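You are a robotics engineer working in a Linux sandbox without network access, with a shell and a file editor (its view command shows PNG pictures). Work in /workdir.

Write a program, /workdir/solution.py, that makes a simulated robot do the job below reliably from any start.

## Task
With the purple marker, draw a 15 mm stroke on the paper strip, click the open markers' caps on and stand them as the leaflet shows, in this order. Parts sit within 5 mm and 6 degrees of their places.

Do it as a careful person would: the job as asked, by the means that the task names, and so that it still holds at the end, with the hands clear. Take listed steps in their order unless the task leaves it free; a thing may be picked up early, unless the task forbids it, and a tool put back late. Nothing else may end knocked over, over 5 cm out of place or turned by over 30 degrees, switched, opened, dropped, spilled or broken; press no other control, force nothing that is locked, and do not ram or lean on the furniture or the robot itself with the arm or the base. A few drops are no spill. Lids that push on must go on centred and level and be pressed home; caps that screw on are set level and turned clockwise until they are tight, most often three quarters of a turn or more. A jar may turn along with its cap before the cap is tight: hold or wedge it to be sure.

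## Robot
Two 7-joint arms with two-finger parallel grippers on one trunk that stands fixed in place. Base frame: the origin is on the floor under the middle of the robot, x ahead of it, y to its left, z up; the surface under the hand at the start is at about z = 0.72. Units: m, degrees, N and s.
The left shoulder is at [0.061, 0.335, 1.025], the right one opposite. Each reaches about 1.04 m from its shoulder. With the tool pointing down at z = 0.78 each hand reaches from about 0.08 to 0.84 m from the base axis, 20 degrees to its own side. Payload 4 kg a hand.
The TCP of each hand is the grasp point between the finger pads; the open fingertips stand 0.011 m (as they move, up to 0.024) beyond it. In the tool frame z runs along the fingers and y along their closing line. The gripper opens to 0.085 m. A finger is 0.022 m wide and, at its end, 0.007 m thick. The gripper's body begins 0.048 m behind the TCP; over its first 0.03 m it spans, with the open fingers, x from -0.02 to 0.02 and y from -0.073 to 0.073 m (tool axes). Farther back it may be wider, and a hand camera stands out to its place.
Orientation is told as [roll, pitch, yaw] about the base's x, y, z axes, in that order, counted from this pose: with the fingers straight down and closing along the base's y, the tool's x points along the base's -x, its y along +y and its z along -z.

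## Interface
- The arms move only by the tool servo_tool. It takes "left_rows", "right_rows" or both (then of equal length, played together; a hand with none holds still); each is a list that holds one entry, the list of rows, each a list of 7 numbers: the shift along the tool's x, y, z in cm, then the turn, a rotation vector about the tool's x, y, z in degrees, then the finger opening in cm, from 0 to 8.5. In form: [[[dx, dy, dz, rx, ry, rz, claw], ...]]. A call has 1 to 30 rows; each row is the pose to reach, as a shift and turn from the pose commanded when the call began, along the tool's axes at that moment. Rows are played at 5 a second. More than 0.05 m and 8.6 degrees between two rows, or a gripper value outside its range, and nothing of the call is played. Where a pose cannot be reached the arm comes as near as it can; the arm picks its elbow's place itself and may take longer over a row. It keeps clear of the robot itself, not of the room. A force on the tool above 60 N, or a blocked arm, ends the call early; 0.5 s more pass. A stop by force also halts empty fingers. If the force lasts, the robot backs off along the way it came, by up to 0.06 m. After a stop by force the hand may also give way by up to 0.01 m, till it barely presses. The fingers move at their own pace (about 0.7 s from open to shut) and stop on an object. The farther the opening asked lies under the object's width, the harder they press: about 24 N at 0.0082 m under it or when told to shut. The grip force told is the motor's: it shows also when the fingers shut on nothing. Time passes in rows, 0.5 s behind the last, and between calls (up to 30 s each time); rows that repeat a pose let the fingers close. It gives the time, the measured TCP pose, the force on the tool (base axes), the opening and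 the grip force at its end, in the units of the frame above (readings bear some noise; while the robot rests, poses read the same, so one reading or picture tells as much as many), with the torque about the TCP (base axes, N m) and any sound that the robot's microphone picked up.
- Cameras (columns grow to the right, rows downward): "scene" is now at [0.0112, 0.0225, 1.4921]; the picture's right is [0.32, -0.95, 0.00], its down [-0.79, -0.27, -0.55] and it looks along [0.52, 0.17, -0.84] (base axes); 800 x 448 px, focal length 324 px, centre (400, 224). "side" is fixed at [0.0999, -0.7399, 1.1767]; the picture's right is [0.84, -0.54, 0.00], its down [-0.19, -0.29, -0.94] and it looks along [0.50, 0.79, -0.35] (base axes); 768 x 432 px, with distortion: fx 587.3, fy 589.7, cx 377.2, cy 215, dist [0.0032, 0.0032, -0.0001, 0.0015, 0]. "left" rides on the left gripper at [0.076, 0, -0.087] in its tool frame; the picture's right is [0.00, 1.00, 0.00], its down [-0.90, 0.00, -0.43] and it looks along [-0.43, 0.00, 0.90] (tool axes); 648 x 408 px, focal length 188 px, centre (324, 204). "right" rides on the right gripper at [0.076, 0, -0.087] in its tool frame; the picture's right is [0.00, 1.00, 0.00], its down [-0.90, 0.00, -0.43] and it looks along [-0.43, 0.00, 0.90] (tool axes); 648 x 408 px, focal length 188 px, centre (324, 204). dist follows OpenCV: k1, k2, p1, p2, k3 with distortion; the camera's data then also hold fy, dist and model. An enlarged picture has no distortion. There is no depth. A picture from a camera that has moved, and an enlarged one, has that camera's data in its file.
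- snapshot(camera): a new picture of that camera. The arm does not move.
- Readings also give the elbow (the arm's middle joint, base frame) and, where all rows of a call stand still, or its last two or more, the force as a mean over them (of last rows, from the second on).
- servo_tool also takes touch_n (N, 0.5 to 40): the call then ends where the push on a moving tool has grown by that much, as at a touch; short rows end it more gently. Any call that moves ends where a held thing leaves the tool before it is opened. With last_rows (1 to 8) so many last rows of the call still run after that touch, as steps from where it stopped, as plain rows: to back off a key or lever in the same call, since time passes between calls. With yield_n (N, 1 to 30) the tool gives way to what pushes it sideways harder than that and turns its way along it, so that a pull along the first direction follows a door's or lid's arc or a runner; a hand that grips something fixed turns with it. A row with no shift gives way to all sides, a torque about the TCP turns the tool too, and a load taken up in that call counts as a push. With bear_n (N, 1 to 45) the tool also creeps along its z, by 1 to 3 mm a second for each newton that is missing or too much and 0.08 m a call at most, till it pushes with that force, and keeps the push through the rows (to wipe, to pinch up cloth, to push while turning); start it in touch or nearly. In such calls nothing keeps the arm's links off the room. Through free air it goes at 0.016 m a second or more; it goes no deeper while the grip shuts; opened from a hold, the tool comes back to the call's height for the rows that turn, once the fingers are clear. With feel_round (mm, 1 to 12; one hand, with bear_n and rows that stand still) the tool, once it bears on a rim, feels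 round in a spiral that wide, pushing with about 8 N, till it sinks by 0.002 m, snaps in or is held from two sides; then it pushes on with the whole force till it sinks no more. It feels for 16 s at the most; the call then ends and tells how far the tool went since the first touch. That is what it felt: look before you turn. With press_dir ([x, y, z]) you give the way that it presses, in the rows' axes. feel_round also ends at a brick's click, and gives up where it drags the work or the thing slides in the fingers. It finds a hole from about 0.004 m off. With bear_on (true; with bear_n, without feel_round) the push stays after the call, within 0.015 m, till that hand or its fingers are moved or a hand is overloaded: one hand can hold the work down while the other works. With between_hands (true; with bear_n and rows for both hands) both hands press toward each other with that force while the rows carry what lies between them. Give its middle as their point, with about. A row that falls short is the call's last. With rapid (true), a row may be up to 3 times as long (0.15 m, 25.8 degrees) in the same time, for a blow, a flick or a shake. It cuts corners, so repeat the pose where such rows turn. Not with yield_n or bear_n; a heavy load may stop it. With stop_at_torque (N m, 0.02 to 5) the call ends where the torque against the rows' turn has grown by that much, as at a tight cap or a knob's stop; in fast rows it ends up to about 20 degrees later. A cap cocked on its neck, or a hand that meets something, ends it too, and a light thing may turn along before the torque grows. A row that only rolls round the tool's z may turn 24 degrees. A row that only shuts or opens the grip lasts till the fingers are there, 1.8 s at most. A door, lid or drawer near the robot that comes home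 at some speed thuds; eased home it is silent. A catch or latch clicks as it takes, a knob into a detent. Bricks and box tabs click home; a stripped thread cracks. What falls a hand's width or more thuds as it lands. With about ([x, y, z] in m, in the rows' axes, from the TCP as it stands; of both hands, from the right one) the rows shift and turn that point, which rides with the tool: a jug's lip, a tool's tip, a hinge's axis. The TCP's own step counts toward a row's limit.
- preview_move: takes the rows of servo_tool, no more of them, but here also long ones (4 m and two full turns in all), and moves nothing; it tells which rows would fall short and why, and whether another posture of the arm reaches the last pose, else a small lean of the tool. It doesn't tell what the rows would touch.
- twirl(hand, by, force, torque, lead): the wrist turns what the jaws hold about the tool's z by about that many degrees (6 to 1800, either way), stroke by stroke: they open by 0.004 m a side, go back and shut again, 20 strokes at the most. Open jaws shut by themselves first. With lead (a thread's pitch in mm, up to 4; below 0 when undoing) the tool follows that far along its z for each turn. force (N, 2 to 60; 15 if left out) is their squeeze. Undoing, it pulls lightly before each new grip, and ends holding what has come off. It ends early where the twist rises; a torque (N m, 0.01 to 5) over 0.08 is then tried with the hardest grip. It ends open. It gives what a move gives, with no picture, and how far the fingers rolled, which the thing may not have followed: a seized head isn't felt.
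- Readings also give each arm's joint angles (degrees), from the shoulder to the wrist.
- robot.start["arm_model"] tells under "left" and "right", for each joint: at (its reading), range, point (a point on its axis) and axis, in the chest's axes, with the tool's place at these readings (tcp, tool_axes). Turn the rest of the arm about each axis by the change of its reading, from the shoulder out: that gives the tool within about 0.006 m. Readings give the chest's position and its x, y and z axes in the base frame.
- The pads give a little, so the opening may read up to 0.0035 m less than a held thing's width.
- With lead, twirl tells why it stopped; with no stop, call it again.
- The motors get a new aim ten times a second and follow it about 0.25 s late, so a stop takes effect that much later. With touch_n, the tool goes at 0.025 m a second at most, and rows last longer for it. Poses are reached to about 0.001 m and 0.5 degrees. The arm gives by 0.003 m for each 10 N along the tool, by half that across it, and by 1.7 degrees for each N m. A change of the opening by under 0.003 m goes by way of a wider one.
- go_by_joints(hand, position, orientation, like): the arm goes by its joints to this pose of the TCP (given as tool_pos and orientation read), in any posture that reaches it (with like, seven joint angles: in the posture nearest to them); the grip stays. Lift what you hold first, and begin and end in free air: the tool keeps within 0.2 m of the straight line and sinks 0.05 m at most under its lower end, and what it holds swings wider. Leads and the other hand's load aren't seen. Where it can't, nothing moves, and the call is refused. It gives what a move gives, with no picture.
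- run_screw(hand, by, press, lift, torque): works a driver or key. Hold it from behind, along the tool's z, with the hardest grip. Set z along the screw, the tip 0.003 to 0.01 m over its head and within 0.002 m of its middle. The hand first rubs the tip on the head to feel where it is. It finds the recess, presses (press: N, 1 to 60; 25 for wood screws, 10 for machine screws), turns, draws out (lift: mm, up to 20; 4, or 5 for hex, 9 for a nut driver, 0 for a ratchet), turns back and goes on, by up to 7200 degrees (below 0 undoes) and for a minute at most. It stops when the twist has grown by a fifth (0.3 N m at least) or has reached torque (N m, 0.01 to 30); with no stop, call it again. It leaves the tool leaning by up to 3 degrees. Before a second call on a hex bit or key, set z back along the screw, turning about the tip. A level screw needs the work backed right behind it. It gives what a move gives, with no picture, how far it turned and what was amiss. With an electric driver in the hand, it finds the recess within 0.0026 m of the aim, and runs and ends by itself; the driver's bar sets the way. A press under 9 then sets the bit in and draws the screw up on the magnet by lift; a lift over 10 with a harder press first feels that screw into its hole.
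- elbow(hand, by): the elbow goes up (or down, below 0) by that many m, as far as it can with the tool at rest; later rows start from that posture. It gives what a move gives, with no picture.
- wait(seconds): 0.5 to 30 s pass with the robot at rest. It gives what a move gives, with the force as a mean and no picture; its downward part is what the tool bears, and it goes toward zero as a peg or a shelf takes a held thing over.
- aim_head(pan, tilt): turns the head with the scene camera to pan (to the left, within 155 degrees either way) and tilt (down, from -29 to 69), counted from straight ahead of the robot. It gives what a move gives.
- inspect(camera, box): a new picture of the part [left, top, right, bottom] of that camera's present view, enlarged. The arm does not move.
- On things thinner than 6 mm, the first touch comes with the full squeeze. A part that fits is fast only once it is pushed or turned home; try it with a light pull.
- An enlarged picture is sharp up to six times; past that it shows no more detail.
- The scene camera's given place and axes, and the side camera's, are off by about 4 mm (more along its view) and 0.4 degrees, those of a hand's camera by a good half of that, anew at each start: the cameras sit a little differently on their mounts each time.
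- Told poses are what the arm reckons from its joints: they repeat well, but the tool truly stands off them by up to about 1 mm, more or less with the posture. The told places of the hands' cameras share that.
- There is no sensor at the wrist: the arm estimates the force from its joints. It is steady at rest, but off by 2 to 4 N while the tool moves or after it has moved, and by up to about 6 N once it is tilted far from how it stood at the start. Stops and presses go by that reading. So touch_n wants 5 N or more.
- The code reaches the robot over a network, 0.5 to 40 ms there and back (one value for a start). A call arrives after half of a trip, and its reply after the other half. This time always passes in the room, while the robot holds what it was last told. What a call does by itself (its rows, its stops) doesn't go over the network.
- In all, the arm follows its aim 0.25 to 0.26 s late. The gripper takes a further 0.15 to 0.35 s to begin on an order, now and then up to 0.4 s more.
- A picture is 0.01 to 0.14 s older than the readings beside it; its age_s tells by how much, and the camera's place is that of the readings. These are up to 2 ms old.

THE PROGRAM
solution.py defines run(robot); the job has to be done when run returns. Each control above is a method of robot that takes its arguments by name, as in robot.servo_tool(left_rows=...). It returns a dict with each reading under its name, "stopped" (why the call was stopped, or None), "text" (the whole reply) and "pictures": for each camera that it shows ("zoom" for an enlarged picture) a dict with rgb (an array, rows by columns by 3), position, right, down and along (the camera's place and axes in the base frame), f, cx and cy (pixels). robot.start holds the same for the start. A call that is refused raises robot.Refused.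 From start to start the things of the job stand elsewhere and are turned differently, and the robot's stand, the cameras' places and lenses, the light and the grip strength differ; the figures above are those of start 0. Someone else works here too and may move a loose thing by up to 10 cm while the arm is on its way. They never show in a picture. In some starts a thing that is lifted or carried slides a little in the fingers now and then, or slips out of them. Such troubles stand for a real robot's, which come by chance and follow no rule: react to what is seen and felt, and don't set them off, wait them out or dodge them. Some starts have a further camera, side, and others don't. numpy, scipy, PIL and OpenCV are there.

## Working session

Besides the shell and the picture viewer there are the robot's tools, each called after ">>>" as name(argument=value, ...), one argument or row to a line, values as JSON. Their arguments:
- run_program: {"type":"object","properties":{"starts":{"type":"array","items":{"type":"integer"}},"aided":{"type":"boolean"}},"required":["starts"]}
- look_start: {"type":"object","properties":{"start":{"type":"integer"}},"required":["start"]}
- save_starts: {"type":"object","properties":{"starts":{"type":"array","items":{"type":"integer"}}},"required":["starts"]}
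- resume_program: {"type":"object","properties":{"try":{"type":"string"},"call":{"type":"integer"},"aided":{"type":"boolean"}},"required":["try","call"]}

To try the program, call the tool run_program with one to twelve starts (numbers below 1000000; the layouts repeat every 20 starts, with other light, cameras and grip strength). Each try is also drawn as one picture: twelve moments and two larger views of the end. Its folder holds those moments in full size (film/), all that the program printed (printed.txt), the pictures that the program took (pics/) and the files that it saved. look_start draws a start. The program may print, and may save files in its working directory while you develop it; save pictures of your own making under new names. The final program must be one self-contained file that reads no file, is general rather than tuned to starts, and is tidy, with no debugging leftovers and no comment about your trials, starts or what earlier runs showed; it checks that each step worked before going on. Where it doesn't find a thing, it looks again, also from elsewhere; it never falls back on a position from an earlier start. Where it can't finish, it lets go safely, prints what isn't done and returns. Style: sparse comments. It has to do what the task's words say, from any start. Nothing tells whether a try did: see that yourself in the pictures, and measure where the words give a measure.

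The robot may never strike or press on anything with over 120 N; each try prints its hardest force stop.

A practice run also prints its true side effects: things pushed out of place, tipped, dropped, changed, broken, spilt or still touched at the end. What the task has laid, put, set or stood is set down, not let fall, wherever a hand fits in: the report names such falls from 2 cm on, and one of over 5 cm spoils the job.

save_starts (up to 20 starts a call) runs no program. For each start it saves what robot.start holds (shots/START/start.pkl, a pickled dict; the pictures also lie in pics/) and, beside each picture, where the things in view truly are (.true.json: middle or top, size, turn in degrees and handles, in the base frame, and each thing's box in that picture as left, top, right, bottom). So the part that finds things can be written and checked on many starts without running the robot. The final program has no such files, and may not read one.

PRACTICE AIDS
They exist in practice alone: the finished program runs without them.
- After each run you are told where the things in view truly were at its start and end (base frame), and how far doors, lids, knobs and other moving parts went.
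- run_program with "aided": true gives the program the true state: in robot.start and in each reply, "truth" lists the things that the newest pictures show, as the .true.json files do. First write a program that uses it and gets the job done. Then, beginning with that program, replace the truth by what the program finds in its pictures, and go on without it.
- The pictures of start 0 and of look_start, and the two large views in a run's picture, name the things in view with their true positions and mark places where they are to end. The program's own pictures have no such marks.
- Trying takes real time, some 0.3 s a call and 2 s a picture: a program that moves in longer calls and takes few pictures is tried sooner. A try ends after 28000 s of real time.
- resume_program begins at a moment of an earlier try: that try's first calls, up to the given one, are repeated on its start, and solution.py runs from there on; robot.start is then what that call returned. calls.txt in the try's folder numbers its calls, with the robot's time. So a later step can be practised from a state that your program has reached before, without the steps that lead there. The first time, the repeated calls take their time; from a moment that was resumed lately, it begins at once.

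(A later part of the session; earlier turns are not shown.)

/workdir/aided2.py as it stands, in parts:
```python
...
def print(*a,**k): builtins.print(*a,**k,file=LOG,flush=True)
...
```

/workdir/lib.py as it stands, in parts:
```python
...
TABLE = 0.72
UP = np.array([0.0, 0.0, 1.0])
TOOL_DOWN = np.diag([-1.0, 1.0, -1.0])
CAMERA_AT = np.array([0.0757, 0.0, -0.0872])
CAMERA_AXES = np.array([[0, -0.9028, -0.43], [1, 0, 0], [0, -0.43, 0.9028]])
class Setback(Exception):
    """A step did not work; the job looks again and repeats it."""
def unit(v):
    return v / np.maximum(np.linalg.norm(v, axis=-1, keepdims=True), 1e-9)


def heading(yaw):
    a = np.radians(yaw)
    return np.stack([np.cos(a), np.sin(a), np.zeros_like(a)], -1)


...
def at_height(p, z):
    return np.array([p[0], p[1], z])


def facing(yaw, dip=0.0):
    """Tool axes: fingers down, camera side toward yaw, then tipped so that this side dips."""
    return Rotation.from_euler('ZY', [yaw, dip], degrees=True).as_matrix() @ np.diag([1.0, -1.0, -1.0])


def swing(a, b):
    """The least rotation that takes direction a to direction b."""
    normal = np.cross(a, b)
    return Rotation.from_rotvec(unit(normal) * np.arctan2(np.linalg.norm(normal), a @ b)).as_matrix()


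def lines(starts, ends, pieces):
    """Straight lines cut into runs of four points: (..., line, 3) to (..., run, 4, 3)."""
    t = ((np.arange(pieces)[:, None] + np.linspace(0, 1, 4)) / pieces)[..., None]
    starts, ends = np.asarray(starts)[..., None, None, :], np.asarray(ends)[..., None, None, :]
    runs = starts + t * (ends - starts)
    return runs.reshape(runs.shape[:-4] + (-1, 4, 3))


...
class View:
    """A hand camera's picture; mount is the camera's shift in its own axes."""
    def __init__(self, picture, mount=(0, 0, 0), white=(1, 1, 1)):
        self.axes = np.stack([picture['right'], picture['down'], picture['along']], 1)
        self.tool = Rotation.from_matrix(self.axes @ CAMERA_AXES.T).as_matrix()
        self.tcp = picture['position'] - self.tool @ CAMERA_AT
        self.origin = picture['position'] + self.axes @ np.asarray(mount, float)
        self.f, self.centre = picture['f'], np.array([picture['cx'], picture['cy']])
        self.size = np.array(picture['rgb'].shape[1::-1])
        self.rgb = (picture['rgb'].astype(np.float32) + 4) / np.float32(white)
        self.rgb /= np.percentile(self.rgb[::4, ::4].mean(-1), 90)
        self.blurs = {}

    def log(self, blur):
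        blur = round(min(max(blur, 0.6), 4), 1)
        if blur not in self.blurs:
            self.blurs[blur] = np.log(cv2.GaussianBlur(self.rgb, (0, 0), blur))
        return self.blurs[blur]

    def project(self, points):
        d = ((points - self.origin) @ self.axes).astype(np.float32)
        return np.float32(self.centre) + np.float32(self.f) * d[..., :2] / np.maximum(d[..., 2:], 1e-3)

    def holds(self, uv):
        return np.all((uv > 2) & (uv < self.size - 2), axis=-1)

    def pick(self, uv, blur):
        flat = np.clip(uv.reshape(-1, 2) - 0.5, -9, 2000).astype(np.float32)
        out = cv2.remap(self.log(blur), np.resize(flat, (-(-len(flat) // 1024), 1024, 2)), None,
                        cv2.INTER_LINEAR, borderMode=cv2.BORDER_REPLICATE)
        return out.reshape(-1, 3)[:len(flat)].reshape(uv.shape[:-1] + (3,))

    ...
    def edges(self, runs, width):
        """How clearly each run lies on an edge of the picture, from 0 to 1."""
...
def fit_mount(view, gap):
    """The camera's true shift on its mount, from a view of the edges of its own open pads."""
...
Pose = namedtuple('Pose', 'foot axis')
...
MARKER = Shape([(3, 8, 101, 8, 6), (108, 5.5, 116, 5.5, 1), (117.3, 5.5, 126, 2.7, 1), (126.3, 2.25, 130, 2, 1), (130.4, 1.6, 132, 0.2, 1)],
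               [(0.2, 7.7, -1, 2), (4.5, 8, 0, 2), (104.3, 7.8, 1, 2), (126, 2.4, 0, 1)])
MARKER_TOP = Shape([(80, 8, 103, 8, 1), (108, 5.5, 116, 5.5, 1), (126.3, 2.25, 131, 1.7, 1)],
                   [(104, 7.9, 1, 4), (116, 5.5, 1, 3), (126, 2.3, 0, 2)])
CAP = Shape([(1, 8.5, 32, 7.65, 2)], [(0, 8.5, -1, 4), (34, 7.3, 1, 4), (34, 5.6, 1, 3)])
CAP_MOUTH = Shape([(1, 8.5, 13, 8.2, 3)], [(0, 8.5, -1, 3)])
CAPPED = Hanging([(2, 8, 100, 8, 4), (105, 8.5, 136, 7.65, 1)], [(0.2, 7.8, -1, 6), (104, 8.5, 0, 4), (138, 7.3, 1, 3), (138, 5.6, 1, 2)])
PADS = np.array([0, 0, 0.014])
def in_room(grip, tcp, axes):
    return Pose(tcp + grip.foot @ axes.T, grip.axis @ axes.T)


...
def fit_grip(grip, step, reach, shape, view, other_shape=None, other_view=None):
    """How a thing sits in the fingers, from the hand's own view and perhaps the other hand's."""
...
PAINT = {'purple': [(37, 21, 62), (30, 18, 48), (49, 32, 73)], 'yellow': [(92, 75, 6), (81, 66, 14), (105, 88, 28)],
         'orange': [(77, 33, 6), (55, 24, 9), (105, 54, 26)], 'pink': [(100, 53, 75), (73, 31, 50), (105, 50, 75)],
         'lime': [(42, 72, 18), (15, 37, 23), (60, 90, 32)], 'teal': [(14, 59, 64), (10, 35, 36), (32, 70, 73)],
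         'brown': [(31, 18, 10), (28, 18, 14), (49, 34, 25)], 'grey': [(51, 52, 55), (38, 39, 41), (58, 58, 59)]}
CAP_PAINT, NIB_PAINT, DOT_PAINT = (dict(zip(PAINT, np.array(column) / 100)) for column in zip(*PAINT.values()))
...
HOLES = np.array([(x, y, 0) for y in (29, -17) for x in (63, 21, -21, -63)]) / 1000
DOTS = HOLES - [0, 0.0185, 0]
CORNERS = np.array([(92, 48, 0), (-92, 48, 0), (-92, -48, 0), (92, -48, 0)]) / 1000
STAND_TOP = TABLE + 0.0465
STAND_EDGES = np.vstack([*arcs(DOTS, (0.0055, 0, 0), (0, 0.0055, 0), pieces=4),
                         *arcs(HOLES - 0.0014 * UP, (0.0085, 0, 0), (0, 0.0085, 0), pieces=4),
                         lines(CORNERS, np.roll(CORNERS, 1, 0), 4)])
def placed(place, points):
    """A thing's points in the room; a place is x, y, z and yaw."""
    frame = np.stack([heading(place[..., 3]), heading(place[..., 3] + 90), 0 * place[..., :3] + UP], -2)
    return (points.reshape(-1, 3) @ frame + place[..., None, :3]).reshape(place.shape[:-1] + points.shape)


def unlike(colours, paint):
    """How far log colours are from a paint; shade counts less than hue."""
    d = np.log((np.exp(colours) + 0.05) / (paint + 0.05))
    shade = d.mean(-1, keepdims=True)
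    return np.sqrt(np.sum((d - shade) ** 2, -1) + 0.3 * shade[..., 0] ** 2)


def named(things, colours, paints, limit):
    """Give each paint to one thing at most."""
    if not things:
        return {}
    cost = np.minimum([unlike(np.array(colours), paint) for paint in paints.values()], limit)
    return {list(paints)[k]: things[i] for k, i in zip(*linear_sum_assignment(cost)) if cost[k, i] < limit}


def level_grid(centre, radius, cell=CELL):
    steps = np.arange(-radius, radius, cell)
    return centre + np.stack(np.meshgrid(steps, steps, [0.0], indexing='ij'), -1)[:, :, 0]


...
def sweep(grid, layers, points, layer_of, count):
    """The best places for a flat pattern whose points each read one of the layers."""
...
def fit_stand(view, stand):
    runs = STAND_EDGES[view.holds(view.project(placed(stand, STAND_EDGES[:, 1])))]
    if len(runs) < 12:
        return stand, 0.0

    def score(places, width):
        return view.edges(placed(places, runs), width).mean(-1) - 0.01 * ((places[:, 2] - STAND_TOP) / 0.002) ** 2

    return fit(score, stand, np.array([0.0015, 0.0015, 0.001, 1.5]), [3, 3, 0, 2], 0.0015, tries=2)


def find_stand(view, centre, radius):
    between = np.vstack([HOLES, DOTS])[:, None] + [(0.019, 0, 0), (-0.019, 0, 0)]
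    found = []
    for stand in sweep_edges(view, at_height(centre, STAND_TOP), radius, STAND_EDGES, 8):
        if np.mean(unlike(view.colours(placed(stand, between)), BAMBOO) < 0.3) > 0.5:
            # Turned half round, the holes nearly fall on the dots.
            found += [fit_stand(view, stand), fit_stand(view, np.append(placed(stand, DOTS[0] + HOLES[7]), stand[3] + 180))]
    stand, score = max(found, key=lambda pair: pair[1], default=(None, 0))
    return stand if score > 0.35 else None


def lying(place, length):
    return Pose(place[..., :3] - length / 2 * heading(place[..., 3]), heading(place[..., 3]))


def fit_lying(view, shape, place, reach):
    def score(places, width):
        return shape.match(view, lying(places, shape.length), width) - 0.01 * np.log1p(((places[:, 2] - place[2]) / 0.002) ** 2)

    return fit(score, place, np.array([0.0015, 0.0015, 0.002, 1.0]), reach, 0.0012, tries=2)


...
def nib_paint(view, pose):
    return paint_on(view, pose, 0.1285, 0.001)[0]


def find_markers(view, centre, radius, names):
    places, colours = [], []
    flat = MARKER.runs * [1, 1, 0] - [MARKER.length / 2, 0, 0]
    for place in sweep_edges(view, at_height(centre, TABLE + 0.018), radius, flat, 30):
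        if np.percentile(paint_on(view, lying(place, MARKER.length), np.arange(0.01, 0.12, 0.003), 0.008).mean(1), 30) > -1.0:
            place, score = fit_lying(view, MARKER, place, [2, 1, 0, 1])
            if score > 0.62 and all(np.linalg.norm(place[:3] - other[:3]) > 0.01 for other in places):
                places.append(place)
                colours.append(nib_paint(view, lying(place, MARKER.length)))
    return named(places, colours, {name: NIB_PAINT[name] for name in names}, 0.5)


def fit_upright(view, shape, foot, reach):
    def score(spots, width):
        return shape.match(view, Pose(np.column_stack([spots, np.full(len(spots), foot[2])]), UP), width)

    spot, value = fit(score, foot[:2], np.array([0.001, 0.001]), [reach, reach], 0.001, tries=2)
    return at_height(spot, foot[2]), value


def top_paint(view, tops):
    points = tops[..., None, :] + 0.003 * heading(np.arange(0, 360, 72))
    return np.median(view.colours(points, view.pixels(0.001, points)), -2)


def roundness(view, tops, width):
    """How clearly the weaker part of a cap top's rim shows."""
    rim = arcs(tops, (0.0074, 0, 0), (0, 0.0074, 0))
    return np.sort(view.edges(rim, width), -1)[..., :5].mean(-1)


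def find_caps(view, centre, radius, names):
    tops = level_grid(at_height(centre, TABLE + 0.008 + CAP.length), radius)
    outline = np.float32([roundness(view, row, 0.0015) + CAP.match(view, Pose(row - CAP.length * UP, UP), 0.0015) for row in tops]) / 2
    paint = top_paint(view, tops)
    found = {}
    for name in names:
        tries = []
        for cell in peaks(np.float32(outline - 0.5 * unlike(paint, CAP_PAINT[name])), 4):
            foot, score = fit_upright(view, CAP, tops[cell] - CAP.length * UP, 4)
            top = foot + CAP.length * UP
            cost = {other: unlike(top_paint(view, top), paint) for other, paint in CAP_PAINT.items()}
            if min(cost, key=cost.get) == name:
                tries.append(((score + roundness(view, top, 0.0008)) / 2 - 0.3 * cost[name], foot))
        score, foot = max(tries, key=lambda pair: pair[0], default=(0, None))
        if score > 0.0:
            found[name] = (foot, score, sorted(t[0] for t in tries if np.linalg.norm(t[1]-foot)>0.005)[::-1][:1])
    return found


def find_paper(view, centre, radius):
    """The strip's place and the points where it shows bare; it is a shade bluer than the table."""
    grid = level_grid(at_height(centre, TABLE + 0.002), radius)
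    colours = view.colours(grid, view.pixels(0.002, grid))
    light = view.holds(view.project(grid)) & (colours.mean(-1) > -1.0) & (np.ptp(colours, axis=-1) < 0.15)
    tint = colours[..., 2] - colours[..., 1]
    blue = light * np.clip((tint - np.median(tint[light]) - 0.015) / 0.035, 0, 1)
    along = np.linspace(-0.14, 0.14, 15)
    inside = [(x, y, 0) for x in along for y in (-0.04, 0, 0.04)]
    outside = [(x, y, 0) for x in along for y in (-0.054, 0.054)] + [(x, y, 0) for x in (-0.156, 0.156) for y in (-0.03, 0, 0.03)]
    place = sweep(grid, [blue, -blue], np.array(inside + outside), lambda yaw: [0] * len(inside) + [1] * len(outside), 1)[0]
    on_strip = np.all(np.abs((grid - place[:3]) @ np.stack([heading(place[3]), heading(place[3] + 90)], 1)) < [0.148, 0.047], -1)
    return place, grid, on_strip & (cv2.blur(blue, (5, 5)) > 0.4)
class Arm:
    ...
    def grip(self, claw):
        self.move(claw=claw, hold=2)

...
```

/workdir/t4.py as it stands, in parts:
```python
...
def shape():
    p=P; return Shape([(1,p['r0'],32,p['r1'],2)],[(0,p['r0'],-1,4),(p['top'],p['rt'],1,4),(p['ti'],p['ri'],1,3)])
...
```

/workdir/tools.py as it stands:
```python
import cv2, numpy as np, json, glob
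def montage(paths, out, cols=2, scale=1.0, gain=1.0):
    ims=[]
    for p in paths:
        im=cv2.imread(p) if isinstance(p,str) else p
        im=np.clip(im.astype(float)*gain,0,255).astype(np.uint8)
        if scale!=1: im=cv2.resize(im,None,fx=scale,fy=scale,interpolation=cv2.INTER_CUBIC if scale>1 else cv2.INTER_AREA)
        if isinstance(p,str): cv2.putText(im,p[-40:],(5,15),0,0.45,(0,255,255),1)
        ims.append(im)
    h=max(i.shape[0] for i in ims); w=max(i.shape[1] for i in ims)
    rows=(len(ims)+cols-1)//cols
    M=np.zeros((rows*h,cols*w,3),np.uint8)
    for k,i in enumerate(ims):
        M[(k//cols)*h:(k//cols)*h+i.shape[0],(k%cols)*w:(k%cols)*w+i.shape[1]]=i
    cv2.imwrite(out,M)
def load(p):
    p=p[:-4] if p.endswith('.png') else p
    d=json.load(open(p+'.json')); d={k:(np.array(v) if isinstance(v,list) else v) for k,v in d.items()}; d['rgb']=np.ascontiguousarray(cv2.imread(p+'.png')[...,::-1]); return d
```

```bash
cd /workdir && python3 - <<'EOF'
s=open('/workdir/src/d_find.py').read()
s=s.replace('''        if score > 0.0:
            found[name] = (foot, score, sorted(t[0] for t in tries if np.linalg.norm(t[1]-foot)>0.005)[::-1][:1])
''','''        note(name, 'cap', [round(float(t[0]), 2) for t in tries], foot)  #DEV
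        if score > 0.3:
            found[name] = foot
''')
s=s.replace('''            cost = {other: unlike(top_paint(view, top), paint) for other, paint in CAP_PAINT.items()}
            if min(cost, key=cost.get) == name:
                tries.append(((score + roundness(view, top, 0.0008)) / 2 - 0.3 * cost[name], foot))
''','''            colour = top_paint(view, top)
            if likest(colour, CAP_PAINT) == name:
                tries.append(((score + roundness(view, top, 0.0008)) / 2 - 0.3 * unlike(colour, CAP_PAINT[name]), foot))
''')
s=s.replace('''def named(''','''def likest(colour, paints):
    return min(paints, key=lambda name: unlike(colour, paints[name]))


def named(''')
s=s.replace('''    runs = STAND_EDGES[view.holds(view.project(placed(stand, STAND_EDGES[:, 1])))]
''','''    runs = STAND_EDGES[view.shows(placed(stand, STAND_EDGES[:, 1]))]
''')
s=s.replace('''        return view.edges(placed(places, runs), width).mean(-1) - 0.01 * ((places[:, 2] - STAND_TOP) / 0.002) ** 2
''','''        odd = ((places[:, 2] - STAND_TOP) / 0.002) ** 2 + np.log1p((places[:, 3] - stand[3]) ** 2)
        return view.edges(placed(places, runs), width).mean(-1) - 0.01 * odd
''')
s=s.replace('''    return stand if score > 0.35 else None
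''','''    note('stand', stand, [round(f[1], 2) for f in found])  #DEV
    return {'stand': stand} if score > 0.4 else {}
''')
s=s.replace("def find_stand(view, centre, radius):","def find_stand(view, centre, radius, names):")
s=s.replace('''                colours.append(nib_paint(view, lying(place, MARKER.length)))
''','''                colours.append(nib_paint(view, lying(place, MARKER.length)))
                note(' marker', place, round(score, 2), likest(colours[-1], NIB_PAINT), round(float(unlike(colours[-1], NIB_PAINT[likest(colours[-1], NIB_PAINT)])), 2))  #DEV
''')
i=s.index('def find_paper')
s=s[:i]+'''def paper_likeness(view, points):
    """From 0 to 1; paper is a shade bluer than the table."""
    colours = view.colours(points, view.pixels(0.002, points))
    light = view.shows(points) & (colours.mean(-1) > -1.0) & (np.ptp(colours, axis=-1) < 0.15)
    return light * np.clip((colours[..., 2] - colours[..., 1] - 0.015) / 0.035, 0, 1)


def find_paper(view, centre, radius, names):
    grid = level_grid(at_height(centre, PAPER_TOP), radius)
    along = np.linspace(-0.14, 0.14, 15)
    inside = np.array([(x, y, 0) for x in along for y in (-0.04, 0, 0.04)])
    outside = np.array([(x, y, 0) for x in along for y in (-0.054, 0.054)] + [(x, y, 0) for x in (-0.156, 0.156) for y in (-0.03, 0, 0.03)])
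    blue = paper_likeness(view, grid)
    paper = sweep(grid, [blue, -blue], np.vstack([inside, outside]), lambda yaw: [0] * len(inside) + [1] * len(outside), 1)[0]
    paper[3] = (paper[3] + 90) % 180 - 90
    contrast = paper_likeness(view, placed(paper, inside)).mean() - paper_likeness(view, placed(paper, outside)).mean()
    note('paper', paper, contrast)  #DEV
    return {'paper': paper} if contrast > 0.3 else {}


def inked(view, middle, yaw):
    """The length of the purple line that runs along yaw through middle."""
    cell = 0.00025
    points = placed(np.append(middle, yaw), level_grid(np.zeros(3), 0.018, cell)[:, 40:-40])
    colours = view.colours(points, view.pixels(0.0003, points))
    tint = colours @ np.float32([0.5, -1, 0.5])
    tint -= np.median(tint)
    count, _, boxes, _ = cv2.connectedComponentsWithStats(np.uint8(tint > max(0.03, 0.5 * np.percentile(tint, 98))))
    keep('ink', np.clip(tint * 1500, 0, 255))  #DEV
    note('ink tint', np.percentile(tint, [5, 95, 98, 100]), boxes[1:])  #DEV
    return max(boxes[1:, cv2.CC_STAT_HEIGHT], default=0) * cell
'''
s=s.replace("STAND_TOP = TABLE + 0.0465\n","STAND_TOP, PAPER_TOP = TABLE + 0.0465, TABLE + 0.001\n")
open('/workdir/src/d_find.py','w').write(s)
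s=open('/workdir/src/a_core.py').read()
s=s.replace('''    def pick(self''','''    def shows(self, points):
        """Whether points are in the picture and not behind the hand."""
        eye, sight = (self.origin - self.tcp) @ self.tool, (points - self.origin) @ self.tool
        x, y, _ = np.moveaxis(eye + sight * (0.015 - eye[2]) / np.maximum(sight[..., 2:], 1e-3), -1, 0)
        return self.holds(self.project(points)) & ((x > 0.013) | (np.abs(y) > 0.035 - x))

    def pick(self''')
open('/workdir/src/a_core.py','w').write(s)
EOF
cat > src/b0_dev.py <<'EOF'
LOG = open('log.txt', 'a')  #DEV
CALLS = [0]  #DEV
def note(*a):  #DEV
    def f(x):  #DEV
        if isinstance(x, Pose): return '(%s %s)' % (f(x.foot), np.round(x.axis, 3))  #DEV
        if isinstance(x, np.ndarray) and x.shape in ((3,), (4,)) and np.abs(x[:3]).max() < 1.5: return str(np.round(x * [1000, 1000, 1000, 1][:len(x)], 1))  #DEV
        return '%.4g' % x if isinstance(x, (float, np.floating)) else str(x)  #DEV
    print('%03d' % CALLS[0], *map(f, a), file=LOG, flush=True)  #DEV
def keep(tag, im): cv2.imwrite('my_%03d_%s.png' % (CALLS[0], tag), np.uint8(im))  #DEV
np.set_printoptions(suppress=True, linewidth=200, precision=3)  #DEV
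class Counted:  #DEV
    def __init__(s, robot): s.r, s.start, s.Refused = robot, robot.start, robot.Refused  #DEV
    def __getattr__(s, k):  #DEV
        def call(**kw):  #DEV
            r = getattr(s.r, k)(**kw); CALLS[0] += 1  #DEV
            if r.get('stopped') or r.get('heard'): note('  >>', k, 't', r.get('t'), r.get('stopped'), r.get('heard'))  #DEV
            return r  #DEV
        return call  #DEV
EOF
cat > src/f_arm.py <<'EOF'


HIGH = TABLE + 0.28


class Arm:
    """One arm with its hand camera; tcp and axes are the pose that it has been told."""

    def __init__(self, robot, name, yaw, rest):
        self.robot, self.name, self.rest = robot, name, np.array(rest)
        self.ahead, self.lean = heading(yaw), facing(yaw, -20)
        self.mount, self.white = np.zeros(3), np.ones(3)
        self.tcp, self.axes, self.claw = np.zeros(3), np.eye(3), 0.085
        self.grip = None
        self.read(robot.start)

    def read(self, reply):
        self.reply, self.gap = reply, reply[self.name + '_finger_gap']
        tcp = np.array(reply[self.name + '_tool_pos'])
        axes = Rotation.from_euler('xyz', reply[self.name + '_orientation'], degrees=True).as_matrix() @ TOOL_DOWN
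        self.arrived = not reply.get('stopped') and np.linalg.norm(tcp - self.tcp) < 0.004 and np.abs(axes - self.axes).max() < 0.03
        if not self.arrived:
            self.tcp, self.axes = tcp, axes

    def sense(self):
        self.read(self.robot.wait(seconds=0.5))

    def holding(self):
        return self.claw == 0 and 0.0135 < self.gap < 0.018

    def held(self):
        return in_room(self.grip, self.tcp, self.axes)

    def pose_for(self, along, point, axes, axis=UP):
        """The tool pose near axes that lines the held thing up with axis and puts one of its points there."""
        axes = swing(axes @ self.grip.axis, axis) @ axes
        return point - axes @ (self.grip.foot + along * self.grip.axis), axes

    def follow(self, stops, step=0.04, hold=0, **options):
        """Go straight through stops, each a TCP with tool axes; False if the last one is not reached."""
        rows, tcp, axes = [], self.tcp, self.axes
        for to, to_axes in stops:
            turn = Rotation.from_matrix(axes.T @ to_axes).as_rotvec()
            count = int(max(np.linalg.norm(to - tcp) / step, np.linalg.norm(turn) / 0.14)) + 1
            rows += [(tcp + k * (to - tcp), axes @ Rotation.from_rotvec(k * turn).as_matrix()) for k in np.arange(1, count + 1) / count]
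            tcp, axes = to, to_axes
        rows += rows[-1:] * hold
        for first in range(0, len(rows), 30):
            part = rows[first:first + 30]
            try:
                reply = self.robot.servo_tool(**options, **{self.name + '_rows': [[
                    [*(100 * self.axes.T @ (tcp - self.tcp)).tolist(),
                     *Rotation.from_matrix(self.axes.T @ axes).as_rotvec(degrees=True).tolist(), 100 * self.claw]
                    for tcp, axes in part]]})
            except self.robot.Refused as refusal:
                raise Setback(f'a move of the {self.name} arm was refused: {refusal}')
            self.tcp, self.axes = part[-1]
            self.read(reply)
            if self.grip is not None and not self.holding():
                raise Setback(f'the {self.name} hand lost its load')
            if not self.arrived:
                note(self.name, 'not arrived', self.tcp - part[-1][0], reply['text'][:200] if not reply['stopped'] else '')  #DEV
                return False
        return True

    def go(self, *stops, **options):
        if not self.follow(stops, **options):
            raise Setback(f'the {self.name} arm did not get there: {self.reply["stopped"] or "out of reach"}')

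    def travel(self, tcp, axes):
        """Up, across and down."""
        level = max(self.tcp[2], tcp[2], HIGH)
        self.go((at_height(self.tcp, level), self.axes), (at_height(tcp, level), axes), (tcp, axes))

    def park(self):
        self.travel(self.rest, self.lean)

    def jaws(self, claw):
        self.claw, self.grip = claw, None
        self.follow([(self.tcp, self.axes)], hold=2)

    def take(self, thing):
        """Shut the fingers on a thing whose pose is known."""
        opening = self.claw
        self.jaws(0)
        note(self.name, 'gap', self.gap)  #DEV
        if not self.holding():
            self.jaws(opening)
            raise Setback(f'the {self.name} fingers missed')
        self.grip = Pose((thing.foot - self.tcp) @ self.axes * [1, 0, 1], unit(thing.axis @ self.axes * [1, 0, 1]))

    def look(self, points, margin):
        """A picture, enlarged around points."""
        seen = ((np.reshape(points, (-1, 3)) - self.tcp) @ self.axes - CAMERA_AT) @ CAMERA_AXES
        whole, depth = self.robot.start['pictures'][self.name], np.maximum(seen[:, 2:], 0.03)
        size = np.array(whole['rgb'].shape[1::-1])
        low = (size / 2 + whole['f'] * (seen[:, :2] - margin) / depth).min(0)
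        high = (size / 2 + whole['f'] * (seen[:, :2] + margin) / depth).max(0)
        half = size / 2 * np.clip(((high - low) / size).max(), 1 / 5, 1)
        middle = np.clip((low + high) / 2, half, size - half)
        reply = self.robot.inspect(camera=self.name, box=[int(v) for v in (*(middle - half), *(middle + half))])
        view = View(reply['pictures']['zoom'], self.mount, self.white)
        self.tcp, self.axes = view.tcp, view.tool
        return view

    def survey(self, spot, radius):
        self.travel(at_height(spot - 0.11 * self.ahead, HIGH), self.lean)
        return self.look(at_height(spot, TABLE + 0.03), radius)

    def prepare(self, like):
        """Take a posture that reaches the whole job, then calibrate the camera on the table and on its own pads."""
        orientation = Rotation.from_matrix(facing(0) @ TOOL_DOWN).as_euler('xyz', degrees=True).tolist()
        self.read(self.robot.go_by_joints(hand=self.name, position=(self.rest + [0.08, 0, 0.06]).tolist(), orientation=orientation, like=like))
        best = 0
        for ahead in (0.08, 0.16, 0.22):
            self.travel(self.rest + [ahead, 0, 0.06], facing(0))
            view = self.look(self.tcp + np.outer([-0.05, 0.05], self.axes[:, 1]), 0.012)
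            mount, score = fit_mount(view, self.gap)
            note(self.name, 'mount', mount, score)  #DEV
            if score > best:
                self.mount, best = mount, score
            if best > 0.55:
                break
        self.white = self.survey(self.rest + 0.11 * self.ahead, 0.18).white_of_table()
        note(self.name, 'white', list(self.white))  #DEV
EOF
cat > src/g_job.py <<'EOF'


MEETING = np.array([0.55, 0.07, TABLE + 0.3])
OFFERING = facing(65, -90)
STROKE, INK_WIDTH = 0.015, 0.0018
HOLE_DEPTH = 0.0385


def square(centre, size):
    return [centre + [x * size, y * size, 0] for x, y in ((0, 0), (1, 1), (1, -1), (-1, 1), (-1, -1))]


class Job:
    def __init__(self, robot):
        self.robot = robot
        self.left = Arm(robot, 'left', -25, (0.44, 0.38, HIGH))
        self.right = Arm(robot, 'right', 0, (0.44, -0.24, HIGH))
        self.places = {}
        self.holes = {}
        self.open = list(PAINT)
        self.drawn = False
        self.capped = False

    def seek(self, arm, finder, names, name, region, radius):
        """Where a thing is now: look where its kind was last seen, then more widely, then from elsewhere."""
        def look(spot, radius):
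            view = arm.survey(spot, radius)
            found = finder(view, spot, 1.3 * radius, names)
            if found:
                self.places[finder] = np.mean([place[:3] for place in found.values()], 0)
            return view, found

        views = [(self.places[finder], radius), (self.places[finder], 0.2)] if finder in self.places else []
        for spot, size in views + [(spot, 0.2) for spot in square(np.array([*region, TABLE]), 0.11)]:
            view, found = look(spot, size)
            if found and (size > radius or np.linalg.norm((self.places[finder] - spot)[:2]) > 0.04):
                view, found = look(self.places[finder], radius)
            if name in found:
                return view, found[name]
        raise Setback(f'{name} not found')

    def seek_stand(self, arm):
        return self.seek(arm, find_stand, ['stand'], 'stand', (0.58, 0.1), 0.12)

    def read_dots(self):
        view, stand = self.seek_stand(self.left)
        dots = placed(stand, DOTS)
        colours = view.colours(dots, view.pixels(0.001, dots))
        holes = named(list(range(len(DOTS))), colours, DOT_PAINT, 0.8)
        note('dots', holes, [round(float(unlike(colours[k], DOT_PAINT[n])), 2) for n, k in holes.items()])  #DEV
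        self.left.park()
        if len(holes) < len(PAINT):
            raise Setback('the dots on the stand are not clear')
        self.holes = holes

    def take_marker(self, name):
        arm = self.right
        arm.claw = 0.021
        _, place = self.seek(arm, find_markers, self.open, name, (0.54, -0.22), 0.11)
        arm.travel(place[:3] - 0.008 * heading(place[3]) + 0.062 * UP, facing(place[3]))
        view = arm.look(place[:3] + np.outer([-0.07, 0.07], heading(place[3])), 0.01)
        place, score = fit_lying(view, MARKER, place, [3, 3, 0, 2])
        marker = lying(place, MARKER.length)
        colour = nib_paint(view, marker)
        note(name, 'marker close', place, score, likest(colour, NIB_PAINT), unlike(colour, NIB_PAINT[name]))  #DEV
        if score < 0.55 or likest(colour, {other: NIB_PAINT[other] for other in self.open}) != name:
            raise Setback(f'the {name} marker is not where it was')
        self.slot = at_height(place - 0.008 * np.append(marker.axis, 0), place[2] + 0.015), facing(place[3])
        arm.go((self.slot[0] + 0.03 * UP, self.slot[1]))
        arm.go(self.slot, step=0.01, touch_n=10)
        arm.take(marker)
        arm.park()

    def take_cap(self, name):
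        arm = self.left
        arm.claw = 0.028
        _, foot = self.seek(arm, find_caps, self.open, name, (0.54, 0.38), 0.09)
        reach = 0.024 * UP - arm.lean @ PADS
        arm.travel(foot + reach + 0.05 * UP, arm.lean)
        view = arm.look(foot + CAP.length * UP, 0.04)
        foot, score = fit_upright(view, CAP, foot, 5)
        colour = top_paint(view, foot + CAP.length * UP)
        note(name, 'cap close', foot, score, roundness(view, foot + CAP.length * UP, 0.0008), likest(colour, CAP_PAINT), unlike(colour, CAP_PAINT[name]))  #DEV
        if score < 0.28 or likest(colour, {other: CAP_PAINT[other] for other in self.open}) != name:
            raise Setback(f'the {name} cap is not where it was')
        self.peg = foot + reach, arm.lean
        arm.go((self.peg[0] + 0.035 * UP, arm.lean))
        arm.go(self.peg, step=0.01, touch_n=10)
        arm.take(Pose(foot, UP))
        arm.go((arm.tcp + 0.03 * UP, arm.lean), step=0.01)
        arm.park()

    def choose_stroke(self):
        """A bare spot near the strip's flat edge, its direction, and a way for the marker to lean clear of the stand."""
        _, stand = self.seek_stand(self.right)
        view, paper = self.seek(self.right, find_paper, ['paper'], 'paper', (0.63, 0.0), 0.17)
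        outline = lines(placed(stand, CORNERS), placed(stand, np.roll(CORNERS, 1, 0)), 12).reshape(-1, 3)[:, :2]
        patch = np.array([(x, y, 0) for x in np.linspace(-0.022, 0.022, 9) for y in (-0.01, 0, 0.01)])
        options = []
        for along, across, lean in itertools.product(np.arange(-0.12, 0.121, 0.005), (0.02, 0.01), (-100, -115, -85)):
            middle = placed(paper, np.array([along, across, 0]))
            if paper_likeness(view, placed(np.append(middle, paper[3]), patch)).min() > 0.3:
                hand = middle + np.outer(np.linspace(-0.07, 0.07, 15), heading(lean))
                clearance = np.linalg.norm(hand[:, None, :2] - outline, axis=-1).min()
                options.append((min(clearance, 0.045) - 0.03 * along + 0.5 * across - 1e-4 * abs(lean + 100), clearance, middle, lean))
        _, clearance, middle, lean = max(options, key=lambda option: option[0], default=(0, 0, None, 0))
        note('stroke', middle, lean, clearance, len(options))  #DEV
        if clearance < 0.025:
            raise Setback('no free place on the paper')
        return middle, paper[3], facing(lean, 45)

    def draw(self):
        arm = self.right
        middle, yaw, axes = self.choose_stroke()
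        half = (STROKE + 0.001) / 2 * heading(yaw)

        def nib_at(point):
            return arm.pose_for(MARKER.length, point, axes, axes[:, 0])

        arm.travel(*nib_at(middle + 0.09 * UP))
        for depth in (0.002, 0.0035, 0.005, 0.007):
            arm.go(nib_at(middle + 0.035 * UP), step=0.01, touch_n=8)
            marker = arm.held()
            view = arm.look([marker.foot + 0.04 * marker.axis, marker.foot + MARKER.length * marker.axis, middle], 0.025)
            arm.grip, score = fit_grip(arm.grip, [0.002, 0.0015, 0.0004, 1.5], [6, 1, 0, 4], MARKER, view)
            bare = paper_likeness(view, middle + np.outer([-2, -1.5, 1.5, 2], half)).min()
            note('draw grip', arm.grip, score, 'bare', bare)  #DEV
            if score < 0.3 or bare < 0.3:
                raise Setback('marker or paper are not where they were')
            arm.go(nib_at(middle - half + 0.008 * UP), step=0.01, touch_n=8)
            arm.go(nib_at(middle - half - depth * UP), step=0.002, hold=1)
            arm.go(nib_at(middle + half - depth * UP), step=0.002, hold=2)
            arm.go(nib_at(middle + half + 0.035 * UP), step=0.008)
            length = inked(arm.look(middle, 0.025), middle, yaw) - INK_WIDTH
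            note('drawn', depth, length)  #DEV
            self.drawn = length > STROKE - 0.001
            if self.drawn:
                return arm.park()
        raise Setback('the stroke is too short')

    def click(self):
        """Bring cap and nib together, measure both grips with both cameras and push till the cap snaps."""
        left, right = self.left, self.right
        waiting = MEETING + 0.02 * UP - 0.015 * left.ahead
        right.travel(*right.pose_for(MARKER.length, MEETING, OFFERING))
        left.travel(*left.pose_for(0, waiting, left.lean))
        for _ in range(4):
            above = left.look([waiting + 0.036 * UP, MEETING - 0.04 * UP], 0.012)
            beside = right.look([waiting + 0.02 * UP - 0.007 * left.ahead, MEETING - 0.13 * UP], 0.012)
            right.grip, marker_score = fit_grip(right.grip, [0.002, 0.0015, 0.0004, 1.5], [6, 3, 0, 9], MARKER, beside, MARKER_TOP, above)
            left.grip, cap_score = fit_grip(left.grip, [0.002, 0.0015, 0.0004, 3], [5, 4, 0, 5], CAP, above, CAP_MOUTH, beside)
            note('meet', right.grip, marker_score, left.grip, cap_score)  #DEV
            if min(marker_score, cap_score) < 0.33:
                raise Setback('cap or marker do not show in the fingers')
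            offer, wait = right.pose_for(MARKER.length, MEETING, OFFERING), left.pose_for(0, waiting, left.lean)
            if max(np.linalg.norm(offer[0] - right.tcp), np.linalg.norm(wait[0] - left.tcp)) < 0.003:
                break
            left.go((left.tcp + 0.015 * UP, left.axes))
            right.go(offer)
            left.go(wait)
        marker = right.held()
        nib = marker.foot + MARKER.length * marker.axis
        left.go(left.pose_for(0, nib + 0.008 * marker.axis, left.lean, marker.axis), hold=1)
        left.follow([left.pose_for(0, nib - 0.038 * marker.axis, left.lean, marker.axis)], step=0.005, touch_n=14)
        note('click', left.held().foot - nib, left.reply.get('heard'), left.reply['left_contact_force'])  #DEV
        if 'snap' not in str(left.reply.get('heard')):
            left.go((left.tcp + (0.02 + (nib - left.held().foot) @ marker.axis) * marker.axis, left.axes), step=0.005)
            raise Setback('the cap did not click on')
        self.capped = True
        left.grip = Pose(left.grip.foot - (CAPPED.length - CAP.length) * left.grip.axis, left.grip.axis)
        right.jaws(0.04)
        right.go((right.tcp - 0.08 * right.axes[:, 2], right.axes))
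        right.park()
        left.sense()

    def stand(self, name):
        arm = self.left
        _, stand = self.seek_stand(arm)
        hole = placed(stand, HOLES[self.holes[name]])
        arm.travel(*arm.pose_for(0, hole + 0.115 * UP, arm.lean))
        for _ in range(6):
            if not arm.follow([arm.pose_for(0, hole + 0.012 * UP, arm.lean)], step=0.01, touch_n=6):
                arm.go((arm.tcp + 0.015 * UP, arm.axes))
            view = arm.look([hole, hole + 0.15 * UP], 0.022)
            stand, stand_score = fit_stand(view, stand)
            arm.grip, score = fit_grip(arm.grip, [0.002, 0.0015, 0.0004, 0.6], [4, 2, 0, 12], CAPPED, view)
            hole = placed(stand, HOLES[self.holes[name]])
            off = arm.held().foot - hole
            note(name, 'hole', stand, stand_score, arm.grip, score, 'off', off)  #DEV
            if stand_score < 0.3 or score < 0.33:
                raise Setback(f'the {name} marker and its hole do not show')
            if np.linalg.norm(off[:2]) < 0.003:
                arm.go(arm.pose_for(0, hole + 0.006 * UP, arm.lean), hold=1)
                arm.follow([arm.pose_for(0, hole - (HOLE_DEPTH + 0.007) * UP, arm.lean)], step=0.008, touch_n=6)
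                depth = hole[2] - arm.held().foot[2]
                note('depth', depth, arm.reply['left_contact_force'])  #DEV
                if depth > HOLE_DEPTH - 0.008:
                    break
                arm.go((arm.tcp + (depth + 0.012) * UP, arm.axes), step=0.01)
        else:
            raise Setback(f'the {name} marker does not go into its hole')
        arm.jaws(0.026)
        arm.go((arm.tcp + 0.06 * UP, arm.axes), step=0.015)
        self.capped = False
        if not self.stands(arm.look(hole + 0.1 * UP, 0.04), stand, name):
            raise Setback(f'the {name} marker does not stand in its hole')
        self.open.remove(name)
        arm.park()

    def stands(self, view, stand, name):
        rim = placed(stand, HOLES[self.holes[name]]) + (CAPPED.length - CAP.length - HOLE_DEPTH) * UP
        foot, score = fit_upright(view, CAP, rim, 4)
        colour = top_paint(view, foot + CAP.length * UP)
        note(name, 'stands', foot - rim, score, likest(colour, CAP_PAINT))  #DEV
        return score > 0.3 and likest(colour, CAP_PAINT) == name

    def regroup(self):
        """See what each hand still holds and take both out of the way."""
        for arm in (self.left, self.right):
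            arm.sense()
            if not arm.holding():
                arm.grip = None
            arm.park()

    def finish(self, name):
        for _ in range(6):
            try:
                if not self.holes:
                    self.read_dots()
                if not self.drawn:
                    if self.right.grip is None:
                        self.take_marker(name)
                    self.draw()
                if not self.capped:
                    if self.left.grip is None:
                        self.take_cap(name)
                    if self.right.grip is None:
                        self.take_marker(name)
                    self.click()
                return self.stand(name)
            except Setback as setback:
                print(f'{name}: {setback}; looking again')
                note('SETBACK', name, setback)  #DEV
                self.regroup()
        raise Setback(name)


def run(robot):
    robot = Counted(robot)  #DEV
    job = Job(robot)
    job.left.prepare([0, 30, 0, 70, 0, 80, 0])
    job.right.prepare([20, 30, 10, 70, 0, 80, 0])
    for name in list(PAINT):
        job.finish(name)
    view, stand = job.seek_stand(job.left)
    print([job.stands(view, stand, name) for name in PAINT])
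    job.left.park()
EOF
python3 - <<'EOF'
s=open('/workdir/src/a_core.py').read()
s=s.replace('''        self.rgb /= np.percentile(self.rgb[::4, ::4].mean(-1), 90)
        self.blurs = {}
''','''        self.rgb /= np.percentile(self.rgb[::4, ::4].mean(-1), 90)
        self.raw, self.blurs = picture['rgb'], {}

    def white_of_table(self):
        pixels = self.raw[::3, ::3].reshape(-1, 3) + 4.0
        pixels = pixels[pixels.max(1) < 250]
        bright = pixels[pixels.sum(1) > 0.7 * np.percentile(pixels.sum(1), 90)]
        return np.median(bright / bright.mean(1, keepdims=True), 0)
''')
open('/workdir/src/a_core.py','w').write(s)
EOF
cat > build.sh <<'EOF'
cd /workdir
cat src/*.py > solution.py
sed "s#^LOG = open('log.txt', 'a')#LOG = open('/dev/null', 'a') if not __import__('os').environ.get('V') else __import__('sys').stdout#" solution.py > lib.py
EOF
sh build.sh; python3 -c "import lib"; wc solution.py; head -c 600 runs/014_start113/calls.txt; ls runs/014_start113 runs/014_start113/pics | head -30
```

```text
  857  5109 42424 solution.py
1 9.3 s go_by_joints
2 17.6 s go_by_joints
3 17.6 s snapshot
4 17.7 s snapshot
5 20.6 s servo_tool
6 20.7 s inspect
7 23.3 s servo_tool
8 25.0 s servo_tool
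9 27.1 s servo_tool
10 30.3 s servo_tool
11 30.3 s inspect
12 32.7 s servo_tool
13 34.3 s servo_tool
14 39.0 s servo_tool
15 41.3 s servo_tool
16 41.3 s inspect
17 41.4 s inspect
18 42.1 s servo_tool
19 44.5 s servo_tool
20 46.0 s servo_tool
21 47.1 s servo_tool
22 52.0 s servo_tool
23 53.1 s servo_tool
24 53.2 s inspect
25 54.5 s servo_tool
26 54.5 s inspect
27 57.5 s servo_tool
28 59.0 s servo_tool
29 60.1 s servo_tool
30 60.1 s inspect
3runs/014_start113:
calls.txt
data.pkl
film
film.png
log.txt
mount.pkl
pics
printed.txt
solution.py

runs/014_start113/pics:
000_left.json
000_left.png
000_right.json
000_right.png
000_scene.json
000_scene.png
000_side.json
000_side.png
005_left.json
005_left.png
006_right.json
006_right.png
008_zoom.json
008_zoom.png
015_zoom.json
015_zoom.png
021_zoom.json
021_zoom.png
```

>>> run_program(
  starts=[113],
)

```text
start 113: the program crashed; ended at 149 s after 81 calls; force stops 0; side effects: set purple is still touched; picture: runs/016_start113/film.png
truly, at the start (base frame, m): purple marker middle [0.598, -0.187, 0.738], turned -91.0 degrees; paper strip middle [0.725, -0.028, 0.724], its own corners [[0.576, 0.018, 0.722], [0.577, -0.076, 0.736], [0.874, -0.072, 0.733], [0.873, 0.023, 0.721]], 100% lying open; bamboo stand middle [0.596, 0.085, 0.743], turned -24.0 degrees; yellow marker middle [0.596, -0.28, 0.738], turned -91.0 degrees; orange marker middle [0.6, -0.125, 0.738], turned -91.0 degrees; pink marker middle [0.595, -0.342, 0.738], turned -91.0 degrees; lime marker middle [0.597, -0.249, 0.738], turned -91.0 degrees; teal marker middle [0.599, -0.156, 0.738], turned -91.0 degrees; brown marker middle [0.595, -0.309, 0.738], turned -91.0 degrees; grey marker middle [0.598, -0.218, 0.738], turned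 -91.0 degrees; yellow marker cap middle [0.609, 0.356, 0.745], turned -91.0 degrees; orange marker cap middle [0.652, 0.313, 0.745], turned -91.0 degrees; pink marker cap middle [0.611, 0.44, 0.745], turned -91.0 degrees; purple marker cap middle [0.654, 0.397, 0.745], turned -91.0 degrees; lime marker cap middle [0.608, 0.314, 0.745], turned -91.0 degrees; teal marker cap middle [0.655, 0.439, 0.745], turned -91.0 degrees
truly, at the end (base frame, m): purple marker middle [0.452, -0.238, 0.989], turned -64.0 degrees; paper strip middle [0.725, -0.028, 0.724], its own corners [[0.576, 0.018, 0.722], [0.577, -0.076, 0.736], [0.874, -0.072, 0.733], [0.873, 0.023, 0.721]], 100% lying open; bamboo stand middle [0.596, 0.085, 0.743], turned -24.0 degrees; yellow marker middle [0.596, -0.28, 0.738], turned -91.0 degrees; orange marker middle [0.6, -0.125, 0.738], turned -91.0 degrees; pink marker middle [0.595, -0.342, 0.738], turned -91.0 degrees; lime marker middle [0.597, -0.249, 0.738], turned -91.0 degrees; teal marker middle [0.599, -0.156, 0.738], turned -91.0 degrees; brown marker middle [0.595, -0.31, 0.738], turned -91.0 degrees; grey marker middle [0.597, -0.218, 0.738], turned -91.0 degrees; yellow marker cap middle [0.609, 0.356, 0.745], turned -91.0 degrees; orange marker cap middle [0.652, 0.313, 0.745], turned -91.0 degrees; pink marker cap middle [0.611, 0.44, 0.745], turned -91.0 degrees; purple marker cap middle [0.654, 0.397, 0.745], turned -91.0 degrees; lime marker cap middle [0.608, 0.314, 0.745], turned -91.0 degrees; teal marker cap middle [0.655, 0.439, 0.745], turned -91.0 degrees
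purple: the right arm did not get there: out of reach; looking again
purple: the right arm did not get there: out of reach; looking again
purple: the right arm did not get there: out of reach; looking again
purple: the right arm did not get there: out of reach; looking again
purple: the right arm did not get there: out of reach; looking again
purple: the right arm did not get there: out of reach; looking again
Traceback (most recent call last):
  File "solution.py", line 854, in run
    job.finish(name)
    ~~~~~~~~~~^^^^^^
  File "solution.py", line 845, in finish
    raise Setback(name)
<run_path>.Setback: purple
```

```bash
cd /workdir && cut -c1-260 runs/016_start113/log.txt | head -60; ls runs/016_start113/pics | head -30 | tr '\n' ' '
```

```text
003 left mount [-0.2  0.7  3.3] 0.5785
005 left white [np.float64(0.9595375722543352), np.float64(1.019736842105263), np.float64(1.0211416490486258)]
008 right mount [1.1 0.6 3. ] 0.5911
010 right white [np.float64(0.9896907216494846), np.float64(1.0106609808102345), np.float64(0.9979959919839679)]
012 stand [595.8  83.6 765.9 -23.8] [0.65, 0.53, 0.49, 0.43, 0.48, 0.44, 0.42, 0.4, 0.48, 0.41]
014 stand [595.9  83.5 765.3 -23.9] [0.63, 0.47, 0.38, 0.35, 0.41, 0.39, 0.49, 0.36, 0.56, 0.42, 0.39, 0.32, 0.29, 0.28]
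014 dots {'purple': 0, 'yellow': 3, 'orange': 2, 'pink': 1, 'lime': 7, 'teal': 6, 'brown': 5, 'grey': 4} [0.16, 0.35, 0.25, 0.11, 0.14, 0.38, 0.13, 0.09]
017  marker [ 593.7 -279.6  738.7   -1.3] 0.81 yellow 0.49
017  marker [ 596.9 -156.   738.1   -1.3] 0.81 teal 0.42
017  marker [ 595.7 -217.7  737.9   -1.4] 0.8 grey 0.05
017  marker [ 596.4 -186.7  737.9   -1.3] 0.79 purple 0.24
017  marker [ 592.2 -341.3  738.3   -1.4] 0.78 pink 0.12
017  marker [ 594.7 -248.8  738.    -1.4] 0.79 lime 0.23
017  marker [ 597.7 -124.8  738.2   -1.4] 0.79 brown 0.51
017  marker [ 593.3 -309.   737.9   -1.5] 0.77 brown 0.14
019  marker [ 594.4 -279.5  738.5   -1.4] 0.83 yellow 0.14
019  marker [ 597.5 -155.8  738.4   -1.4] 0.81 teal 0.26
019  marker [ 596.8 -186.7  738.3   -1.4] 0.79 purple 0.17
019  marker [ 596.  -217.5  738.1   -1.4] 0.81 grey 0.09
019  marker [ 595.3 -248.5  738.    -1.5] 0.79 lime 0.05
019  marker [ 592.9 -341.2  738.2   -1.4] 0.8 pink 0.04
019  marker [ 598.3 -124.8  738.5   -1.3] 0.8 orange 0.26
019  marker [ 593.7 -308.7  738.4   -1.5] 0.76 brown 0.06
021 purple marker close [ 597.  -186.7  738.2   -1.4] 0.7531 purple 0.1643
024 right gap 0.0152
027 stand [595.1  84.8 764.9 -24. ] [0.5, 0.38, 0.43, 0.31, 0.32, 0.28, 0.21, 0.2]
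029 paper [718. -28. 721.   0.] 0.7319
031 paper [729. -29. 721.   0.] 0.7044
031 stroke [814.  -9. 721.] -100 0.1312 45
032 right not arrived [-90.9 -25.5 125.5] t: 61.5
left_tool_pos: [0.4399, 0.3805, 1.0002]
left_orientation: [0.1, 20.3, 154.9]
left_contact_force: [-0.2, -2.0, 1.4]
left_ft_torque: [0.5, -0.06, -0.05]
left_finger_gap: 0.0851
left_gripper_forc
032 SETBACK purple the right arm did not get there: out of reach
038 stand [595.4  84.9 765.1 -24.1] [0.5, 0.37, 0.44, 0.31, 0.38, 0.29, 0.29, 0.27, 0.22, 0.19, 0.42, 0.33]
040 paper [730. -28. 721.   0.] 0.6985
040 stroke [815.  -8. 721.] -100 0.1316 42
041 right not arrived [-95.3 -29.5 125.7] t: 78.3
left_tool_pos: [0.4399, 0.3805, 1.0003]
left_orientation: [0.1, 20.3, 154.9]
left_contact_force: [-1.2, -1.9, 0.6]
left_ft_torque: [0.34, -0.07, -0.07]
left_finger_gap: 0.0851
left_gripper_for
041 SETBACK purple the right arm did not get there: out of reach
047 stand [595.2  84.9 764.9 -24.1] [0.5, 0.37, 0.43, 0.32, 0.35, 0.27, 0.3, 0.26, 0.42, 0.32]
049 paper [729. -29. 721.   0.] 0.6974
049 stroke [824.  -9. 721.] -100 0.1409 33
050 right not arrived [-103.6  -30.3  125.2] t: 94.3
left_tool_pos: [0.44, 0.3806, 1.0004]
left_orientation: [0.1, 20.3, 154.9]
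left_contact_force: [0.0, -2.9, 1.4]
left_ft_torque: [0.47, -0.02, -0.08]
left_finger_gap: 0.0851
left_gripper_force:
050 SETBACK purple the right arm did not get there: out of reach
056 stand [595.5  84.9 764.7 -24.2] [0.5, 0.39, 0.43, 0.33, 0.33, 0.28]
000_left.json 000_left.png 000_right.json 000_right.png 000_scene.json 000_scene.png 000_side.json 000_side.png 004_zoom.json 004_zoom.png 006_zoom.json 006_zoom.png 010_zoom.json 010_zoom.png 012_zoom.json 012_zoom.png 015_zoom.json 015_zoom.png 017_zoom.json 017_zoom.png 021_zoom.json 021_zoom.png 023_zoom.json 023_zoom.png 026_zoom.json 026_zoom.png 033_zoom.json 033_zoom.png 036_zoom.json 036_zoom.png 
```

```bash
cd /workdir && ls runs/016_start113/pics | grep png | head -22 | tr '\n' ' '; cat runs/016_start113/pics/036_zoom.json | head -c 600; grep -n inspect runs/016_start113/calls.txt | head -14 | tr '\n' ' '; python3 - <<'EOF'
from lib import *
from tools import *
import glob
P=sorted(glob.glob('runs/016_start113/pics/*zoom.png'))
ims=[p for p in P[:12]]
montage(ims,'tmp/a.png',3,0.95)
EOF
```

```text
000_left.png 000_right.png 000_scene.png 000_side.png 004_zoom.png 006_zoom.png 010_zoom.png 012_zoom.png 015_zoom.png 017_zoom.png 021_zoom.png 023_zoom.png 026_zoom.png 033_zoom.png 036_zoom.png 038_zoom.png 047_zoom.png 050_zoom.png 059_zoom.png 061_zoom.png 070_zoom.png 073_zoom.png {"position": [0.5617, -0.0001, 1.1077], "right": [-0.0008, -1.0, 0.0019], "down": [-0.9953, 0.001, 0.0975], "along": [-0.0975, -0.0018, -0.9952], "f": 356.5, "cx": 324.9, "cy": 309.3, "age_s": 0.018}3:3 10.2 s inspect 5:5 12.6 s inspect 8:8 22.0 s inspect 10:10 24.1 s inspect 12:12 26.2 s inspect 14:14 30.2 s inspect 17:17 37.2 s inspect 19:19 40.1 s inspect 21:21 43.5 s inspect 27:27 53.4 s inspect 29:29 56.5 s inspect 31:31 58.3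 s inspect 38:38 71.1 s inspect 40:40 75.3 s inspect 
```

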